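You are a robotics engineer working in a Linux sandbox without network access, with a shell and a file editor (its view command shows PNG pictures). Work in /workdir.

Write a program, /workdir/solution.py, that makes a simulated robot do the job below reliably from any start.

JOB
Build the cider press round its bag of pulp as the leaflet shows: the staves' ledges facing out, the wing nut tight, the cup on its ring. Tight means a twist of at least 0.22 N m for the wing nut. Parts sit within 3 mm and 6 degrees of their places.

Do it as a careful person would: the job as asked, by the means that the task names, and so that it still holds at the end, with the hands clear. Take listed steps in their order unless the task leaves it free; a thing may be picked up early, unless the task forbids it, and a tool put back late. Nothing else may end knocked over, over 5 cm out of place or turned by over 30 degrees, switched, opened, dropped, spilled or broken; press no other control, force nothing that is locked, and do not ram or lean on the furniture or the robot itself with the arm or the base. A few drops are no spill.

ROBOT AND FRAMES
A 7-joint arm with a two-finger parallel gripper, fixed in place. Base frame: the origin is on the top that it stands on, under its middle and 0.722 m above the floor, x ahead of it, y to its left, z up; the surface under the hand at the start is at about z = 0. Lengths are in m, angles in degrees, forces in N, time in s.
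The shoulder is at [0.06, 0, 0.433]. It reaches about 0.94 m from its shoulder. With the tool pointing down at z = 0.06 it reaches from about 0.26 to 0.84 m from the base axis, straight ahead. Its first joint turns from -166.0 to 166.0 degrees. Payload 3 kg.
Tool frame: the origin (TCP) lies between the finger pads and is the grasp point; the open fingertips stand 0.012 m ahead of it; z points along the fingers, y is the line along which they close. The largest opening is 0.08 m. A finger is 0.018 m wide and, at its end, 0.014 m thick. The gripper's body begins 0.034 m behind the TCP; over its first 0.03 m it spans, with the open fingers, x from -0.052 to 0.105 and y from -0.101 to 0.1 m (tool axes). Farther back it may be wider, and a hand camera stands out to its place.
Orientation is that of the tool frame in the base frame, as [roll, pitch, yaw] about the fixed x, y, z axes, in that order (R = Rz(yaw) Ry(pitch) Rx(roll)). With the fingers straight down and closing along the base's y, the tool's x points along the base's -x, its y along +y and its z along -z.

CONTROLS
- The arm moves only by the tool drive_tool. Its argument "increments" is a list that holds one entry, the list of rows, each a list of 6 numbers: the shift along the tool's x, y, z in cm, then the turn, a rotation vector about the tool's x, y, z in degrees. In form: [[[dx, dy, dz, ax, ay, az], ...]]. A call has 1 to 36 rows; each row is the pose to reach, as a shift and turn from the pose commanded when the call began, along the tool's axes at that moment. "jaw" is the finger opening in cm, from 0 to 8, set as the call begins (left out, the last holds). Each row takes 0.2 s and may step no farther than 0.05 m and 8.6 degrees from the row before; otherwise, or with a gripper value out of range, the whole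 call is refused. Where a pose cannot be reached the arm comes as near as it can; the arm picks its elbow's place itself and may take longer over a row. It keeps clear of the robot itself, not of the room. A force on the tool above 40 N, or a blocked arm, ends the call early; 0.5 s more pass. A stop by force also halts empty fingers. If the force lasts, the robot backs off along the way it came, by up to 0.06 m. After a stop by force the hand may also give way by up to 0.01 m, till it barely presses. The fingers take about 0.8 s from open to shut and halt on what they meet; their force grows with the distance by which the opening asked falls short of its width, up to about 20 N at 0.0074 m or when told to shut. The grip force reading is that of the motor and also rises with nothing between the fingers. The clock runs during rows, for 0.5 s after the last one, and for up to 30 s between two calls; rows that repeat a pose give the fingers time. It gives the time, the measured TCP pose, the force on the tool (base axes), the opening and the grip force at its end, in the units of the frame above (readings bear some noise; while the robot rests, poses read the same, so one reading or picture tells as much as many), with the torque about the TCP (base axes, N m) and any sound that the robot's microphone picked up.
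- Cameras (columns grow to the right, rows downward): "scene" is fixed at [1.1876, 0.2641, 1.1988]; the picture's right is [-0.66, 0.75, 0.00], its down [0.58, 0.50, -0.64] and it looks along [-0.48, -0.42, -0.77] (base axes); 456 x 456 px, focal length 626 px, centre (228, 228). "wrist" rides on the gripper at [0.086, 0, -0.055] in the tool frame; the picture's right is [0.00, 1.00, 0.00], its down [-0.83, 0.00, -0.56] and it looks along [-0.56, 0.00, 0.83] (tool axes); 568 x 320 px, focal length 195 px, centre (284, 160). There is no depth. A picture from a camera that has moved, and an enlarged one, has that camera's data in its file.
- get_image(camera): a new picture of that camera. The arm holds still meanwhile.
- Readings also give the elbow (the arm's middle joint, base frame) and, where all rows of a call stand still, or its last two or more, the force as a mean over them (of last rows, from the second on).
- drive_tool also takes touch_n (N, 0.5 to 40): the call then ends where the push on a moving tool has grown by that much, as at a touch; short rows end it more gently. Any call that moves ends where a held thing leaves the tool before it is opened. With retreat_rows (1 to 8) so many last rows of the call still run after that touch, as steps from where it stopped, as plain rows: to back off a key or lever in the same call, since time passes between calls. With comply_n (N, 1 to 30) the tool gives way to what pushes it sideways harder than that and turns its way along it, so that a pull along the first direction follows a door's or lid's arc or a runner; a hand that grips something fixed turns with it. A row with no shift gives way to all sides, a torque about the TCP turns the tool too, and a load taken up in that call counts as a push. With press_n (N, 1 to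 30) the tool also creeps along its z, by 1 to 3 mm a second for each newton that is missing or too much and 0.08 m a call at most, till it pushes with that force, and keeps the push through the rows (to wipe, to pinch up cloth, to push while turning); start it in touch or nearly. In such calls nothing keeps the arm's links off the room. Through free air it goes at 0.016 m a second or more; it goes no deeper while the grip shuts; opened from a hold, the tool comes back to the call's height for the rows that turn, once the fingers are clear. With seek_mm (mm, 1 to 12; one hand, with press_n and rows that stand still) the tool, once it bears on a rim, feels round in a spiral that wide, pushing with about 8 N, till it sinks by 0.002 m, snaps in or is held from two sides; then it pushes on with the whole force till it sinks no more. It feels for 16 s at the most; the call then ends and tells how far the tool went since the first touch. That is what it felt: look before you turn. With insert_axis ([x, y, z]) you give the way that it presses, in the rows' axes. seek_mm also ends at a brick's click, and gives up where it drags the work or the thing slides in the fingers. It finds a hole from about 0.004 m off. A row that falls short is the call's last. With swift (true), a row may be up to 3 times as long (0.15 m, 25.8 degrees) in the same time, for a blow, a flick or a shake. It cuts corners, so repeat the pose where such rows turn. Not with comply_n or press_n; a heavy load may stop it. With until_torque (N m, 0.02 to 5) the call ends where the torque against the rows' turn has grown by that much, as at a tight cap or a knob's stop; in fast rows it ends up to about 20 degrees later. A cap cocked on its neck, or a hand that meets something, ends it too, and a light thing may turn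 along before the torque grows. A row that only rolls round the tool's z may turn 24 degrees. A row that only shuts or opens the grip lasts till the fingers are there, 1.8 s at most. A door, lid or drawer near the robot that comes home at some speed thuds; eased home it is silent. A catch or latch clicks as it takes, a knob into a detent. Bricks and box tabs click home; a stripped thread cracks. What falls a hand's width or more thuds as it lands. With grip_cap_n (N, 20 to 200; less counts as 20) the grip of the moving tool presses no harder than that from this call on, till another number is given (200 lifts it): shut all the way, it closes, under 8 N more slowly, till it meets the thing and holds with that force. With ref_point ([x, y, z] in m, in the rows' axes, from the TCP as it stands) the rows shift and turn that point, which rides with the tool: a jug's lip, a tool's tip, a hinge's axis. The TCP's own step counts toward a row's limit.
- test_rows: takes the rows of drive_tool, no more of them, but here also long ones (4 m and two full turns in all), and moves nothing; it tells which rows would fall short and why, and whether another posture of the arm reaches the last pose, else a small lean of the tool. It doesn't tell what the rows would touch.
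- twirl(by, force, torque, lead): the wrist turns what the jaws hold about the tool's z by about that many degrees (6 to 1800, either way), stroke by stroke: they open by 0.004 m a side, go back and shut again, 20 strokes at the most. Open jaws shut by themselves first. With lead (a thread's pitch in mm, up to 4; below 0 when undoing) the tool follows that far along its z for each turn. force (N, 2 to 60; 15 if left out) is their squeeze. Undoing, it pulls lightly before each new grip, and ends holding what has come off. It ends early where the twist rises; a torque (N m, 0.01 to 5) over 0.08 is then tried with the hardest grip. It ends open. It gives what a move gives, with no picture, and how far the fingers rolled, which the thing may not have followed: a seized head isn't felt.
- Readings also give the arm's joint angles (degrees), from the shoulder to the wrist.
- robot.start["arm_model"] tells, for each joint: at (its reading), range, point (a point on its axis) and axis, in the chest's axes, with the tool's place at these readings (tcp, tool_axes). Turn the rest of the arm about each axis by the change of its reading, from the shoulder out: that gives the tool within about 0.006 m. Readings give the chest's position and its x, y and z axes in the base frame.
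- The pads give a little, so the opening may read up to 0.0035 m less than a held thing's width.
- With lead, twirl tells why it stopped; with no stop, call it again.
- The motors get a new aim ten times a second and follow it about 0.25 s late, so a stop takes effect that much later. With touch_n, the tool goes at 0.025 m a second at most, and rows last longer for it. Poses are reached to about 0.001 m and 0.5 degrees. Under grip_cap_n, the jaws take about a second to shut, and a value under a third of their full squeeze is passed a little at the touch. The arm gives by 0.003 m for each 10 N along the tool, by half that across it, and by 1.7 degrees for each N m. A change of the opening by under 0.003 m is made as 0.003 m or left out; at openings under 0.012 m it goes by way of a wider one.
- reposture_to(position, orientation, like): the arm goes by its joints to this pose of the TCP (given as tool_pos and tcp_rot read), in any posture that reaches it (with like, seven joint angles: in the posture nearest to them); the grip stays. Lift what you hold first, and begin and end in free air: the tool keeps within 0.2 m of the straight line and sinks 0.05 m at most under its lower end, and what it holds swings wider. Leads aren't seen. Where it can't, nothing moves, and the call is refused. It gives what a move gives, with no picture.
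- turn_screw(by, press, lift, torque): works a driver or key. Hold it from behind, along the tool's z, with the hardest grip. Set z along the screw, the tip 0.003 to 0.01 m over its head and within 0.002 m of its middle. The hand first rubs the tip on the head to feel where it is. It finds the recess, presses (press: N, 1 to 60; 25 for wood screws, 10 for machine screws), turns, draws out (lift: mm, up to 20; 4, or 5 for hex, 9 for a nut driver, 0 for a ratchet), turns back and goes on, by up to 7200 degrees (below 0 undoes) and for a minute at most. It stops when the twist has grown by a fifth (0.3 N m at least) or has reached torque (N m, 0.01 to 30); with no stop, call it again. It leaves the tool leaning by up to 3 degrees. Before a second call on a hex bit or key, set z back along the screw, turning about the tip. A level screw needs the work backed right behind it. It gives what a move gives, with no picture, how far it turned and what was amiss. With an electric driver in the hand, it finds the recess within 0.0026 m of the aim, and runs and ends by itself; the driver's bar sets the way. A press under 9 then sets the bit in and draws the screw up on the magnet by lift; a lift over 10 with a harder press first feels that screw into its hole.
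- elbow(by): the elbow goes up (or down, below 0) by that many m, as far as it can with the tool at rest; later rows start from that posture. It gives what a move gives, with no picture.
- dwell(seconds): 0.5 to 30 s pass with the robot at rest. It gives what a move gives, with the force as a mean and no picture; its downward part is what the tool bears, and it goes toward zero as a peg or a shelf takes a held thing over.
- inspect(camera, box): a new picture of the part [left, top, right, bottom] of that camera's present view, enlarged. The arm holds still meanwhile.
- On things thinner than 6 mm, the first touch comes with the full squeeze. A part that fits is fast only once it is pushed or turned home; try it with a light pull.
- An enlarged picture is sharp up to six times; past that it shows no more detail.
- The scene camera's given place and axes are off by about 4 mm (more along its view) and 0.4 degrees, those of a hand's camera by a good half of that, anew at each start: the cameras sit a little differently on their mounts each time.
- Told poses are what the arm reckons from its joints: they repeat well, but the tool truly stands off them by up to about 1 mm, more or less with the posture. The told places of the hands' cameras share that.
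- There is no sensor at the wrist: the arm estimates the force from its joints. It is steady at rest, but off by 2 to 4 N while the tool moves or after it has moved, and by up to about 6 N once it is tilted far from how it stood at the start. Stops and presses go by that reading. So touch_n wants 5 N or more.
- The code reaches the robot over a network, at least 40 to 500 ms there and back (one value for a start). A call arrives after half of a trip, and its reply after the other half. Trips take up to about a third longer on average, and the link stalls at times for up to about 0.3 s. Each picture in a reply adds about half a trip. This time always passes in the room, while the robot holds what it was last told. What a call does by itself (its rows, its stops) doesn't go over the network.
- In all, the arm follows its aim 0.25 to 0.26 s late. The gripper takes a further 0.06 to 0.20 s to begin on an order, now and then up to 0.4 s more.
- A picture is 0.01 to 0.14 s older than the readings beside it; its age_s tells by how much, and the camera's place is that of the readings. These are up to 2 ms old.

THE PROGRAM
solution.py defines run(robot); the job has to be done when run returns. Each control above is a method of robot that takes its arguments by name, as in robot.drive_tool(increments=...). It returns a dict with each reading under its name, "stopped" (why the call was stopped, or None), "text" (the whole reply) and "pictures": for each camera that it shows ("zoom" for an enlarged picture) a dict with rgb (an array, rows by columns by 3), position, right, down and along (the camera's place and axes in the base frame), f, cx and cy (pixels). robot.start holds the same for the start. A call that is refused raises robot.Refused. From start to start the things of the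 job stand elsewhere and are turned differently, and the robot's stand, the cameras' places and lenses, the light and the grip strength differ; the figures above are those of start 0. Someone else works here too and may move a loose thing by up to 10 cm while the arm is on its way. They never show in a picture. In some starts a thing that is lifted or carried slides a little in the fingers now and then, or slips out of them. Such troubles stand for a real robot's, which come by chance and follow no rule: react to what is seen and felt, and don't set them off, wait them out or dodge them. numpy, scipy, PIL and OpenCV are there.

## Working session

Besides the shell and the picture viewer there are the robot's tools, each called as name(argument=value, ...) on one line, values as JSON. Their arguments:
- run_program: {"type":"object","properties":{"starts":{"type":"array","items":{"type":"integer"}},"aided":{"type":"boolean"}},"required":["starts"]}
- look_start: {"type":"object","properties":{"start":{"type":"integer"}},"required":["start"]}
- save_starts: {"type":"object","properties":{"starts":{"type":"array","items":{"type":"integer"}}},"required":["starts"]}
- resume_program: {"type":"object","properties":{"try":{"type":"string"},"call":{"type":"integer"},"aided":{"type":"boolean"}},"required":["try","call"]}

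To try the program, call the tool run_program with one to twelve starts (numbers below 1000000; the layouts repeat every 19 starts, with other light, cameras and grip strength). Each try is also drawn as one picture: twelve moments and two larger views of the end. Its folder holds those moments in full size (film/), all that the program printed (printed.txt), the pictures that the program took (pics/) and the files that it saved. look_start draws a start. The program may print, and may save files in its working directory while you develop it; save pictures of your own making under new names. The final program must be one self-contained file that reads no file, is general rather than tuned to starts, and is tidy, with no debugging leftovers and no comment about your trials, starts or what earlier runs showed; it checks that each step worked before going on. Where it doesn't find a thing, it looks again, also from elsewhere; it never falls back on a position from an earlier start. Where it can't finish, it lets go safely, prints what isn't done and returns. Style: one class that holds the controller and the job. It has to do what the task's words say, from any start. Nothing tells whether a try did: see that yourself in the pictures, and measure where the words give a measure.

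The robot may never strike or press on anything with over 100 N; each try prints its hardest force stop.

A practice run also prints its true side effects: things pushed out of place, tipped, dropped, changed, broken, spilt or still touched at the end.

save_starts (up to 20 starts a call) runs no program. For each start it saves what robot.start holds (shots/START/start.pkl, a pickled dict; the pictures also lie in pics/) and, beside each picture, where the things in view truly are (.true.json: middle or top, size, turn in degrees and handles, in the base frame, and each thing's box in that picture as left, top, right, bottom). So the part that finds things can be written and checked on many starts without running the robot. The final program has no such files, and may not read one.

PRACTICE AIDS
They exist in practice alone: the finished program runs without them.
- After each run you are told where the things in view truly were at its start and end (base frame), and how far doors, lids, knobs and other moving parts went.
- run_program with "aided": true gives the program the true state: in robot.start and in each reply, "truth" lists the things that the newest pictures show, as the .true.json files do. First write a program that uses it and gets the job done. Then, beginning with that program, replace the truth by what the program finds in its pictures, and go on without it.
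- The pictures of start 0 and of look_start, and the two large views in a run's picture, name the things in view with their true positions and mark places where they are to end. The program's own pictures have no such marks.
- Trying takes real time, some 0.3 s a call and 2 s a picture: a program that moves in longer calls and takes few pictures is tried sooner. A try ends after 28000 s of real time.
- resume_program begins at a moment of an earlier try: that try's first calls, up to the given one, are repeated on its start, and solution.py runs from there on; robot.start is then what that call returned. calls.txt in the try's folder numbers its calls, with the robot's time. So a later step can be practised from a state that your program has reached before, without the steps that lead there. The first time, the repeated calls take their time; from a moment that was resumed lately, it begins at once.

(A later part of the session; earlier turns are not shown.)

```bash
cd /workdir && export OMP_NUM_THREADS=1 OPENBLAS_NUM_THREADS=1 && cp -r dev /tmp/dev_bak_ctx7 && cat dev/ed.py && python3 - <<'EOF'
import sys; sys.path.insert(0,'/workdir/dev')
from ed import *
sub('p1_geom','''    shape.sharp = (np.sum(shape.n1 * shape.n2, 1) < 0.87) | (shape.n1 == shape.n2).all(1)
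''','''    creased = np.sum(shape.n1 * shape.n2, 1) < 0.87
    shape.sharp, shape.inward = creased | (shape.n1 == shape.n2).all(1), -(shape.n1 + shape.n2) * creased[:, None]
''')
sub('p3_vision','''    mid, half = carry(thing.pose, shape.mid), shape.half @ thing.pose[:3, :3].T
''','''    mid, half = carry(thing.pose, shape.mid + thing.bevel * shape.inward), shape.half @ thing.pose[:3, :3].T
''')
sub('p3_vision','''    Each thing may move by about its spread. The camera's common error (which is returned) and
    each picture's own are fitted too, as far as their spreads allow.
''','''    Each thing may move by about its spread, and its rounded edges may show a little inside its shape.
    The camera's common error (which is returned) and each picture's own are fitted too.
''')
sub('p3_vision','''            blocks.append(np.c_[own, np.kron(np.eye(len(things))[i], lever(e, thing.pose[:3, 3])),
                                np.kron(np.eye(len(views))[k], own)])
''','''            shrink = np.sum(thing.shape.inward[e.index] @ thing.pose[:3, :3].T * e.across, 1)
            blocks.append(np.c_[own, np.kron(np.eye(len(things))[i], lever(e, thing.pose[:3, 3])),
                                np.kron(np.eye(len(views))[k], own), np.outer(shrink, np.eye(len(things))[i])])
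''')
sub('p3_vision','''*[view_spread] * len(views))
''','''*[view_spread] * len(views), 0.2 * MM * np.eye(len(things)))
''')
sub('p3_vision','''    twists = (scale @ x).reshape(-1, 6)
    for thing, twist in zip(things, twists[1:]):
        thing.pose = twisted(thing.pose, twist)
    return twists[0]
''','''    changes = scale @ x
    for thing, twist, bevel in zip(things, changes[6:-len(things)].reshape(-1, 6), changes[-len(things):]):
        thing.pose, thing.bevel = twisted(thing.pose, twist), np.clip(thing.bevel + bevel, 0, 0.6 * MM)
    return changes[:6]
''')
sub('p4_shapes','pose=at, seat=None','pose=at, bevel=0.1 * MM, seat=None')
sub('p4_shapes','''make_shape([lathe((24.2, 0), (24.5, 33.5)), lathe((26.3, 33.5), (26.3, 36))], circles=[(0, 36, 22.6, 1)]),''',
'''make_shape([lathe((24, 1.3), (26.1, 33.6)), lathe((26.8, 33.6), (26.8, 36.6))], [lathe((22, 0), (22, 1.3))],
                      circles=[(0, 36.5, 23.1, 1)]),''')
EOF
python3 dev/t_hold.py | cut -c1-150
```

```text
def sub(f,a,b,n=1):
    f='/workdir/dev/%s.py'%f
    s=open(f).read(); assert a in s,(f,a); open(f,'w').write(s.replace(a,b) if n==0 else s.replace(a,b,n))
def cut(f,a,b,new):
    f='/workdir/dev/%s.py'%f
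    s=open(f).read(); i=s.index(a); j=s.index(b,i) if b else len(s); open(f,'w').write(s[:i]+new+s[j:])
hoop 46 ratio pct [nan nan nan nan nan] tight sd [0.1 0.7 0.3] [0.1 0.6 0.1]
    start22 133 2 0.12 0.58 0.2 [ 0.   0.5 -0.2] [  1.1  -0.3  -5.7  -3.1 -67.8   3.3] [ 1.1 11.9]
    start22 135 3 0.0 0.77 0.0 [ 0.   0.4 -0.2] [  2.   -0.2  -4.1  -3.  -50.    0.6] [0.8 8.9]
    start24 197 1 0.0 0.56 0.0 [ 0.1 -0.7 -0. ] [ 1.4  1.2 -1.   3.4  0.4 17. ] [1.3 3.3]
    start24 200 3 0.0 0.63 0.0 [ 0.1 -0.9  0. ] [ 1.1 -0.  -4.3 -1.7 41.4 -1.4] [1.6 8.2]
    start28 194 3 0.27 0.74 0.37 [ 0.1 -1.   0.2] [  1.3  -0.1  -5.5  -0.1 -74.7   1.2] [ 2.1 12.3]
    start29 181 1 0.61 0.85 0.72 [ 0.   0.3 -0. ] [ -1.   -1.3   1.5   0.4 -46.5  -6.5] [1.  6.3]
    start30 177 2 0.6 0.7 0.85 [0.1 0.2 0. ] [-0.2  0.3 -0.8  3.5 30.3  2. ] [0.3 3.6]
half plate 76 ratio pct [nan nan nan nan nan] tight sd [0.5 0.5 0.2] [ 0.3 -0.1 -0.1]
    start21 136 1 0.09 0.74 0.11 [-1.   0.4  0.4] [ -0.8   2.    0.2 -11.6   1.3  -4.7] [1.5 2.5]
    start21 137 2 0.09 0.79 0.12 [-0.9  0.3  0.4] [-0.8  1.5  0.1 -7.   3.8 -6.1] [1.3 1.9]
    start21 139 3 0.09 0.79 0.12 [-1.   0.3  0.4] [ -1.    0.7   0.4 -10.6   5.8  -2.2] [1.3 1.6]
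    start22 150 3 0.67 0.85 0.79 [ 0.7  0.3 -0.4] [  0.8   2.4   0.4  44.9 -16.   -5. ] [0.9 3.8]
    start23 144 1 0.0 0.76 0.0 [ 0.1 -0.3  0.2] [ 0.4 -0.5  1.2 -2.9 64.6 -4.8] [0.5 2.6]
    start23 145 2 0.0 0.84 0.0 [ 0.3 -0.5  0.4] [ 0.7 -0.7  1.3 -0.8 65.7 -3.1] [0.9 2.8]
    start27 135 1 0.0 0.75 0.0 [-0.1  0.2 -0. ] [ -0.4   0.4  -0.9   9.7 -15.8   8.5] [0.6 1.4]
    start27 136 2 0.0 0.86 0.0 [ 0.   0.1 -0. ] [  0.5   0.1  -2.9   2.2 -86.7   4. ] [0.4 2.5]
    start29 197 2 0.09 0.25 0.38 [-0.   0.2 -0.4] [ 0.1 -0.7 -1.1 -7.8 -3.6 -1.8] [0.5 1.6]
    start29 199 3 0.22 0.72 0.31 [ 0.1  0.2 -0.5] [ 0.1 -0.4 -1.2 -5.4 -3.1  1.7] [0.6 1.5]
    start30 188 2 0.52 0.6 0.86 [0.  0.6 0.4] [ -0.1  -0.8  -0.4 -40.1   5.2 -14.4] [1.4 2.7]
wing nut 32 ratio pct [92.2 97.  98.  99.  99.2] tight sd [0.2 0.3 0.2] [-0.1  0.1  0. ]
    start28 263 2 0.66 0.77 0.86 [-0.3 -0.8 -0.2] [ -0.8  -1.    0.1  -5.9  -8.2 -53.1] [4.  4.5]
cup 26 ratio pct [65.2 67.5 77.5 86.5 97.8] tight sd [0.3 0.4 0.4] [-0.  -0.2  0.2]
    start22 260 3 0.49 0.76 0.65 [0.2 0.4 0.4] [-2.9  0.8  0.8 -3.5 -2.1  0.8] [0.8 3.2]
    start24 309 3 0.65 0.82 0.79 [ 0.1 -0.1  0.4] [ 0.7  1.6  0.7 -3.3 -3.7  2. ] [0.6 2.1]
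    start26 235 1 0.57 0.8 0.71 [ 0.4  0.5 -0.3] [  0.6   0.9  -0.2  50.2 -17.8  21.1] [0.8 2.1]
    start26 236 2 0.53 0.68 0.77 [ 0.4  0.6 -0.4] [-0.2 -0.5 -1.9 46.  -0.8 22.7] [1.  3.9]
    start26 238 3 0.54 0.77 0.7 [ 0.4  0.6 -0.4] [  0.6   1.5   0.   58.3 -18.7  -9.6] [1.  2.2]
    start30 271 2 0.66 0.77 0.85 [ 0.3  0.1 -0.4] [ 0.7  1.3  0.1 31.   0.5 -5.5] [0.8 1.7]
    start30 273 3 0.6 0.72 0.84 [ 0.2 -0.  -0.4] [ 0.7  1.3  0.1 31.   0.4 -4.7] [0.8 1.7]
disc 33 ratio pct [ 62.2  94.2  97.   98.  100. ] tight sd [0.4 0.3 0.2] [-0.3  0.   0.1]
    start22 198 1 0.43 0.79 0.55 [0.  0.3 0.1] [-0.3  0.7  0.2 -2.9 -3.9 -0. ] [0.4 0.9]
    start22 199 2 0.51 0.83 0.61 [-0.   0.4  0.3] [-0.3  0.7  0.2  2.   2.  -1.2] [0.6 0.9]
    start22 201 3 0.51 0.81 0.63 [-0.   0.4  0.3] [-0.4  0.8  0.2  2.5  2.8 -0.7] [0.6 0.9]
block 61 ratio pct [nan nan nan nan nan] tight sd [0.2 0.2 0.2] [ 0.   0.1 -0.2]
    start22 186 2 0.0 0.75 0.0 [-0.1  0.4 -0.1] [-0.2  0.5 -1.  -1.1  5.7 -9.5] [0.8 1.2]
    start22 188 3 0.0 0.69 0.0 [-0.1  0.4 -0.1] [-0.2  0.5 -0.8 -1.1  2.9 -7.9] [0.8 1.1]
    start23 183 1 0.0 0.8 0.0 [ 0.1 -0.4 -0.1] [ 0.4 -0.5 -1.  -0.7 -6.6 -1.9] [0.4 1.5]
    start23 184 2 0.0 0.77 0.0 [ 0.1 -0.2 -0.1] [ 0.5 -0.3 -1.2  0.8 -3.1  0.7] [0.4 1.5]
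    start24 226 1 0.0 0.82 0.0 [ 0.4  0.1 -0.3] [ 0.5  0.1 -0.8 -0.3 -0.3 -1.9] [0.6 0.9]
    start24 246 1 0.0 0.82 0.0 [ 0.1  0.  -0.2] [-0.2  0.  -1.4 -0.2 13.8 -2.7] [0.3 2. ]
    start24 247 2 0.0 0.79 0.0 [ 0.1  0.1 -0.2] [-0.1  0.1 -1.  -0.1  2.9 -2.6] [0.3 1.1]
    start24 249 3 0.0 0.77 0.0 [ 0.2  0.1 -0.2] [ 0.   0.1 -0.7 -0.1 -5.1 -1.6] [0.4 1. ]
    start29 262 2 0.0 0.79 0.0 [ 0.1 -0.8 -0.1] [ 0.3 -1.1 -2.   2.7 10.2 -8.1] [1.4 2.9]
    start29 264 3 0.0 0.8 0.0 [ 0.1 -0.9 -0. ] [ 0.5 -1.1 -1.7  2.   8.7 -8. ] [1.4 2.7]
    start30 210 3 0.0 0.77 0.0 [-0.3  0.2 -0.2] [-1.   0.2 -0.2  0.4 14.3  2.7] [0.5 1.3]
    start30 220 2 0.0 0.79 0.0 [-0.  -0.2 -0.1] [  0.1  -0.3  -1.    1.5 -10.2   3.2] [0.4 1.6]
stave 448 ratio pct [nan nan nan nan nan] tight sd [0.4 0.6 0.2] [ 0.1 -0.  -0. ]
    start19 5 1 0.0 0.85 0.0 [-0.1 -0.3 -0.1] [-0.4 -0.4 -0.3  3.4  4.6 -4.1] [0.5 0.8]
    start19 30 1 0.0 0.85 0.0 [ 0.1 -0.7 -0.1] [ 0.1 -0.7 -0.2 -1.7  0.  -0.4] [0.7 0.8]
    start19 61 2 0.0 0.78 0.0 [-0.2  1.1  0. ] [-1.   1.3  0.1 12.6 13.8 -7.7] [1.1 1.8]
    start19 63 3 0.0 0.83 0.0 [-0.3  0.7  0. ] [ -0.7   1.    0.1   8.2  10.3 -10.3] [0.8 1.4]
    start19 120 1 0.58 0.7 0.82 [-0.4  0.  -0. ] [-0.8  0.5  2.3 16.6 -0.5 -0.3] [0.8 3. ]
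    start20 16 3 0.0 0.8 0.0 [ 0.1 -0.9  0.3] [-0.2 -1.  -0.1 -4.1 -9.8  4.9] [1.  1.5]
    start20 35 1 0.0 0.78 0.0 [-0.5 -0.8  0.3] [-1.4 -1.1  0.4 -3.6 -1.8 11.1] [1.1 2. ]
    start20 56 2 0.0 0.74 0.0 [ 0.5 -1.   0.1] [ 1.  -1.2  0.4  0.7  1.7  2.8] [1.2 1.9]
    start20 71 1 0.0 0.84 0.0 [-0.   0.5 -0.2] [-0.9  0.7 -0.7 -3.5  7.8 -9. ] [0.7 1.4]
    start20 72 2 0.0 0.85 0.0 [ 0.   0.2 -0.1] [-3.   0.4 -1.1 -4.9 38.8 -1.1] [0.7 3.4]
    start20 83 1 0.0 0.84 0.0 [ 0.   0.6 -0.4] [-1.7  0.7 -1.4 -2.8 22.2  0.2] [0.8 2.4]
    start20 84 2 0.0 0.81 0.0 [ 0.   0.7 -0.3] [-0.7  0.8 -0.7 -0.1 -4.1 -4.1] [0.7 1.6]
    start20 105 1 0.0 0.85 0.0 [-0.5 -0.1  0.2] [-1.3 -0.1  0.3 -1.8  7.3 -3.2] [0.6 1.4]
    start21 4 2 0.0 0.74 0.0 [-0.1  0.4  0. ] [-2.6  0.5  0.  -2.4  9.8  2.2] [0.5 2.7]
    start21 26 1 0.69 0.8 0.86 [-0.5  1.   0.1] [ -0.3   1.1   0.4   2.1  11.2 -17.8] [1.2 1.6]
    start21 52 1 0.0 0.82 0.0 [-0.2 -0.5  0.2] [-0.8 -0.7  0.2  6.4 -1.5  6.9] [1.  1.7]
    start21 55 3 0.0 0.85 0.0 [-0.2 -0.3  0.1] [-0.7 -1.8 -0.2 -5.5 -5.1  1.8] [1. 2.]
    start21 64 2 0.0 0.85 0.0 [-0.1  0.1  0.2] [-0.7  0.2 -0.   3.1 -9.  -4.5] [0.3 1.7]
    start21 66 3 0.0 0.85 0.0 [-0.1  0.2  0.2] [ -0.6   0.3   0.    4.4 -11.3  -3.3] [0.3 1.8]
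    start21 75 2 0.0 0.79 0.0 [-0.3 -0.1  0.1] [-1.6 -0.9 -0.3 -1.6 12.4 14.8] [0.4 2.1]
    start22 4 1 0.0 0.83 0.0 [-0.3 -0.  -0. ] [-1.5 -0.2 -0.3 13.3  7.6 10.4] [1.3 1.9]
    start22 5 2 0.0 0.75 0.0 [-0.1 -0.7 -0.1] [-0.7 -1.1 -0.5  4.5 -3.8  2. ] [1.1 2. ]
    start22 16 2 0.0 0.82 0.0 [ 0.4  1.  -0.1] [  0.1   1.2  -0.8   6.1 -11.   -3.4] [1.1 1.6]
    start22 18 3 0.0 0.84 0.0 [ 0.2  1.  -0.1] [ 0.2  1.3 -0.4  5.5 -5.9 -6.8] [1.1 1.4]
    start22 47 1 0.4 0.65 0.61 [-1.7  0.1 -0. ] [-2.  -0.   0.   2.9 -0.4  2.2] [1.8 2.1]
    start22 64 1 0.0 0.74 0.0 [-0.1  0.3  0. ] [ -2.2   0.5  -0.2   1.5  14.6 -10.2] [0.4 2.5]
    start22 65 2 0.0 0.85 0.0 [0.4 0.5 0. ] [-1.7  0.4 -0.2  2.4  6.2  0.7] [0.6 1.7]
    start22 67 3 0.0 0.84 0.0 [-0.4  0.6  0.1] [-1.8  0.7 -0.5  5.1  0.4 -2. ] [0.7 2. ]
    start22 73 1 0.0 0.83 0.0 [-0.3  0.  -0. ] [-0.9  0.  -0.1 -0.4 12.   4.9] [0.3 1. ]
    start22 97 1 0.0 0.73 0.0 [-0.2  0.5 -0. ] [-1.5  0.7 -0.8 -5.8  1.5 -9.1] [1.  2.1]
    start22 98 2 0.0 0.79 0.0 [ 0.1  0.6 -0. ] [ -0.5   0.9  -0.8  -5.1 -14.7  -6.2] [1.1 2.7]
    start22 122 2 0.0 0.77 0.0 [-0.3 -0.3  0. ] [-1.2 -0.5 -0.3 10.5  4.5 24.4] [1.2 2. ]
    start22 124 3 0.0 0.83 0.0 [-0.3 -0.3  0. ] [-1.3 -0.4 -0.5 11.4 -1.2  4.7] [1.1 2.2]
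    start23 5 2 0.57 0.69 0.83 [ 0.4 -0.5 -0.2] [ 1.3 -0.5  0.6 -3.5  9.6  0.9] [0.7 2.4]
    start23 98 1 0.0 0.76 0.0 [-0.2 -0.8  0.1] [-1.9 -1.   0.3 -5.8 18.2  1.7] [0.9 2.2]
    start23 99 2 0.0 0.86 0.0 [-0.2 -0.6  0.4] [-0.5 -0.6  0.7 -0.7 -1.8  7.1] [0.7 1.2]
    start23 106 3 0.0 0.81 0.0 [ 0.2 -0.1 -0. ] [ 0.1  0.6  0.3 -3.6  8.8 -9.9] [0.8 1.6]
    start24 10 1 0.0 0.84 0.0 [-0.1 -0.4 -0.1] [-0.3 -0.4 -0.4 -0.3  2.8 -1.3] [0.4 0.6]
    start24 36 1 0.0 0.83 0.0 [-0.2  0.2 -0.1] [-0.5  0.2  0.   2.9 10.5 -0.6] [0.3 0.6]
    start24 55 1 0.0 0.82 0.0 [-0.1  0.1 -0. ] [ -1.2   0.    0.1  -1.1 -17.1  -0.3] [0.2 3. ]
    start24 56 2 0.0 0.83 0.0 [-0.   0.  -0.1] [  0.3   0.1  -0.   -3.3 -42.5   7.4] [0.5 4.3]
    start24 58 3 0.0 0.83 0.0 [-0.2  0.1 -0. ] [-3.6  0.1 -0.  -2.5  8.4 -0.4] [0.4 3.6]
    start24 132 1 0.0 0.84 0.0 [-0.1  0.  -0.1] [-1.3  0.1 -0.4 -4.4  9.2 -7.5] [0.5 1.5]
    start24 133 2 0.0 0.82 0.0 [-0.1 -0.  -0.1] [-1.5  0.3 -0.6 -0.2  6.7 -6.3] [0.5 1.8]
    start24 159 1 0.0 0.84 0.0 [ 0.2 -0.3  0. ] [ 0.2 -0.8  0.4 -5.6 -7.9 -3.6] [0.3 1. ]
    start24 160 2 0.0 0.84 0.0 [ 0.2 -0.5  0. ] [ 0.6 -0.6 -0.1 -4.2 -6.3  3.3] [0.6 0.9]
    start24 165 2 0.0 0.83 0.0 [-0.2 -0.  -0.1] [-0.6 -0.2 -0.3  3.9  9.4  5.1] [0.5 0.8]
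    start24 167 3 0.0 0.85 0.0 [-0.2 -0.1 -0.1] [-0.6 -0.2 -0.3  3.6  6.5  6.8] [0.4 0.8]
    start24 187 2 0.0 0.83 0.0 [ 0.4 -0.2 -0.3] [ 0.3 -0.2 -0.6 -1.7 -0.7 -5.5] [0.6 0.8]
    start25 5 2 0.0 0.78 0.0 [ 0.  -0.4  0. ] [-0.4 -0.5 -0.5 -0.9 -6.7 -8.3] [0.4 1.4]
    start25 7 3 0.0 0.84 0.0 [ 0.2 -0.3  0.1] [ 0.1 -0.3  0.   0.9 -3.7 -4.9] [0.4 0.5]
    start25 25 3 0.0 0.85 0.0 [-0.2  0.1  0.2] [-0.5  0.1  0.  -4.3 -2.3 -0.1] [0.6 0.9]
    start25 33 1 0.0 0.81 0.0 [-0.3 -0.2  0.3] [-2.3 -0.4  0.3  1.2  8.8  6.1] [0.5 2.4]
    start25 36 3 0.0 0.84 0.0 [-0.2 -0.6  0.2] [-2.  -0.6 -0.  -0.7 -7.   3.7] [0.7 2.8]
    start25 44 1 0.0 0.84 0.0 [-0.5  0.5  0.3] [-1.4  0.5  0.2 11.6 -2.7  4.3] [0.9 1.9]
    start25 77 2 0.0 0.77 0.0 [-0.1  0.1  0.2] [-0.2  0.1  0.1  2.7 -2.8  2.5] [0.3 0.6]
    start26 5 2 0.0 0.75 0.0 [-0.   0.2  0. ] [-0.3  0.3 -0.3 -3.4 -2.6 -1.9] [0.5 0.9]
    start26 7 3 0.0 0.8 0.0 [ 0.2  0.3 -0. ] [-0.2  0.3 -0.5 -2.6 -6.1  0.8] [0.5 1.2]
    start26 21 1 0.0 0.86 0.0 [-0.2  1.2 -0.1] [-1.1  1.6 -0.6  2.3  5.6  3.9] [1.3 2.1]
    start26 24 3 0.0 0.85 0.0 [-0.1  1.  -0.1] [-0.7  1.3 -0.5  0.1  7.2 -6.5] [1.  1.7]
    start26 33 2 0.0 0.76 0.0 [-0.   0.1 -0.1] [-0.4 -0.  -0.5  0.7  3.3 -4.8] [0.2 0.7]
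    start26 61 1 0.0 0.84 0.0 [-0.2 -0.4  0.1] [-2.3 -1.1  0.1 -2.5 -7.4  0.7] [0.5 3.2]
    start26 64 3 0.0 0.86 0.0 [-0.5 -0.3  0.1] [-1.9 -0.5 -0.2  2.8 -3.5  3.4] [0.6 2.5]
    start26 73 2 0.0 0.83 0.0 [ 0.1 -0.   0. ] [-1.6 -0.6  0.2 -3.  17.8  7.7] [0.2 1.9]
    start26 114 1 0.0 0.85 0.0 [-0.1  0.8 -0.2] [-0.4  0.8 -0.5  0.5  5.4 -6.9] [0.9 1.1]
    start27 46 1 0.0 0.81 0.0 [-0.4  0.7  0.2] [-1.8  0.9  0.1 16.7  7.7 -5.2] [1.  2.1]
    start27 47 2 0.0 0.79 0.0 [-0.1  0.4  0.1] [-2.4  0.4  0.1 13.2 12.5 15.4] [0.8 2.7]
    start27 49 3 0.0 0.75 0.0 [-0.5  0.1  0.2] [-1.8  0.2 -0.1  9.7  5.5  5.1] [0.7 1.9]
    start27 61 2 0.0 0.79 0.0 [-0.2 -0.4  0.2] [-1.9 -0.5 -0.3 -1.8 -4.6 -1.6] [0.5 2.5]
    start27 63 3 0.0 0.84 0.0 [-0.4 -0.3  0.2] [-1.4 -0.4 -0.2  0.  -4.3 -9.3] [0.6 2. ]
    start27 80 1 0.0 0.78 0.0 [-0.2  0.3 -0. ] [-0.9  0.3 -0.3  5.8  6.5  4.9] [0.4 1.1]
    start27 93 1 0.0 0.79 0.0 [1.1 0.  0. ] [ 1.2  0.4  0.2  7.6 -7.6 -7.1] [1.2 1.4]
    start28 14 2 0.68 0.78 0.87 [0.3 0.6 0.2] [-0.7  1.5  0.5  6.8  2.6 -3.2] [0.8 1.7]
    start28 16 3 0.73 0.84 0.87 [-0.6  0.6  0.3] [-0.8  1.3 -0.   4.6 -1.4  3. ] [0.9 1.6]
    start28 128 1 0.0 0.84 0.0 [ 0.6 -0.  -0.8] [  0.4   0.   -1.6  -7.  -23.9  -8.7] [1.2 2.9]
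    start28 141 1 0.0 0.84 0.0 [ 0.   0.1 -0.3] [-0.4  2.2 -0.8 39.1  2.7 -1.9] [0.4 2.7]
    start29 25 3 0.0 0.83 0.0 [-0.4  0.   0.1] [-1.   0.1 -0.  -6.1  0.5 -1.3] [0.6 1.2]
    start29 49 2 0.0 0.73 0.0 [-0.2  0.8  0.1] [-0.9  0.9 -0.3  2.8 -3.3 -5.7] [0.8 1.5]
    start29 60 2 0.0 0.75 0.0 [-0.1 -0.6 -0.1] [-0.2 -0.9 -0.1 -1.9  3.9  5.5] [0.7 0.9]
    start29 70 1 0.0 0.58 0.0 [-0.1  0.3 -0.1] [-0.1  1.6 -0.1  2.9 -4.8 -1.6] [0.7 1.6]
    start29 71 2 0.0 0.59 0.0 [-0.1  0.2 -0.1] [-0.7  1.4 -0.4 -0.9  3.2 -5.5] [0.5 1.7]
    start29 75 1 0.0 0.83 0.0 [-0.2  0.2 -0. ] [-0.9  0.2 -0.2 -3.1  7.3  4.8] [0.3 1.1]
    start29 76 2 0.0 0.77 0.0 [-0.1  0.  -0. ] [ -1.3   0.1  -0.4  -3.2   5.2 -10.5] [0.4 1.5]
    start29 99 1 0.0 0.87 0.0 [-0.  -0.3 -0.2] [-0.9 -0.3 -0.7 -7.5  8.6 -2.6] [0.5 1.3]
    start29 107 1 0.0 0.81 0.0 [-0.1 -0.7 -0.1] [-0.3 -0.9 -0.5 -5.5  3.4 -0.8] [0.7 1.1]
    start29 108 2 0.0 0.8 0.0 [-0.1 -0.7 -0.1] [-0.4 -1.  -0.9 -5.9  2.4 -6.2] [0.7 1.5]
    start29 113 2 0.0 0.83 0.0 [0.  0.1 0. ] [-3.1  0.4 -1.3 -2.  16.2  2.9] [0.4 3.5]
    start29 114 3 0.0 0.86 0.0 [-0.1  0.3 -0.1] [-2.5  0.3 -1.2 -2.7 -1.6  7.4] [0.4 3.1]
    start30 27 3 0.0 0.85 0.0 [-0.4 -0.4  0.1] [-1.2 -0.5 -0.2 -3.3  0.5 -3.1] [0.6 1.4]
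    start30 44 2 0.0 0.66 0.0 [-0.  -0.6  0. ] [-0.3 -0.5 -0.5  2.6 -4.1 -6.5] [0.7 1.3]
    start30 59 3 0.0 0.85 0.0 [-0.2  0.  -0. ] [-0.5 -0.  -0.2  2.8  4.9 -0.3] [0.3 0.6]
    start30 133 1 0.0 0.8 0.0 [-0.2 -0.  -0. ] [-0.7 -0.1 -0.2  6.8  5.1 14.7] [0.6 1. ]
    start30 134 2 0.0 0.84 0.0 [-0.2 -0.1  0. ] [-0.7 -0.2 -0.2  5.8  3.9  5. ] [0.6 0.9]
    start30 136 3 0.0 0.85 0.0 [-0.  -0.3 -0. ] [-0.4 -0.4 -0.2  2.8  0.3  8.9] [0.4 0.9]
    start30 148 1 0.0 0.71 0.0 [ 0.   0.2 -0. ] [-0.1  0.2  1.5  9.7 -0.4  0.7] [0.3 1.9]/workdir/dev/t_hold.py:20: RuntimeWarning: invalid value encountered in scalar divide
  res.append((part.name,run[9:],n,k,round(fits[0].support,2),round(fits[1].support,2),round(fits[0].support/fits[1].support,2),ch[0][:3],ch[1],np.array(far)))
/workdir/dev/t_hold.py:20: RuntimeWarning: divide by zero encountered in scalar divide
  res.append((part.name,run[9:],n,k,round(fits[0].support,2),round(fits[1].support,2),round(fits[0].support/fits[1].support,2),ch[0][:3],ch[1],np.array(far)))
```

```bash
cd /workdir; wc -l dev/p*.py
```

```text
   202 dev/p1_geom.py
    69 dev/p2_arm.py
   187 dev/p3_vision.py
   107 dev/p4_shapes.py
   146 dev/p4b_grips.py
   218 dev/p5_find.py
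   288 dev/p6_control.py
   226 dev/p7_plan.py
   469 dev/p8_job.py
  1912 total
```

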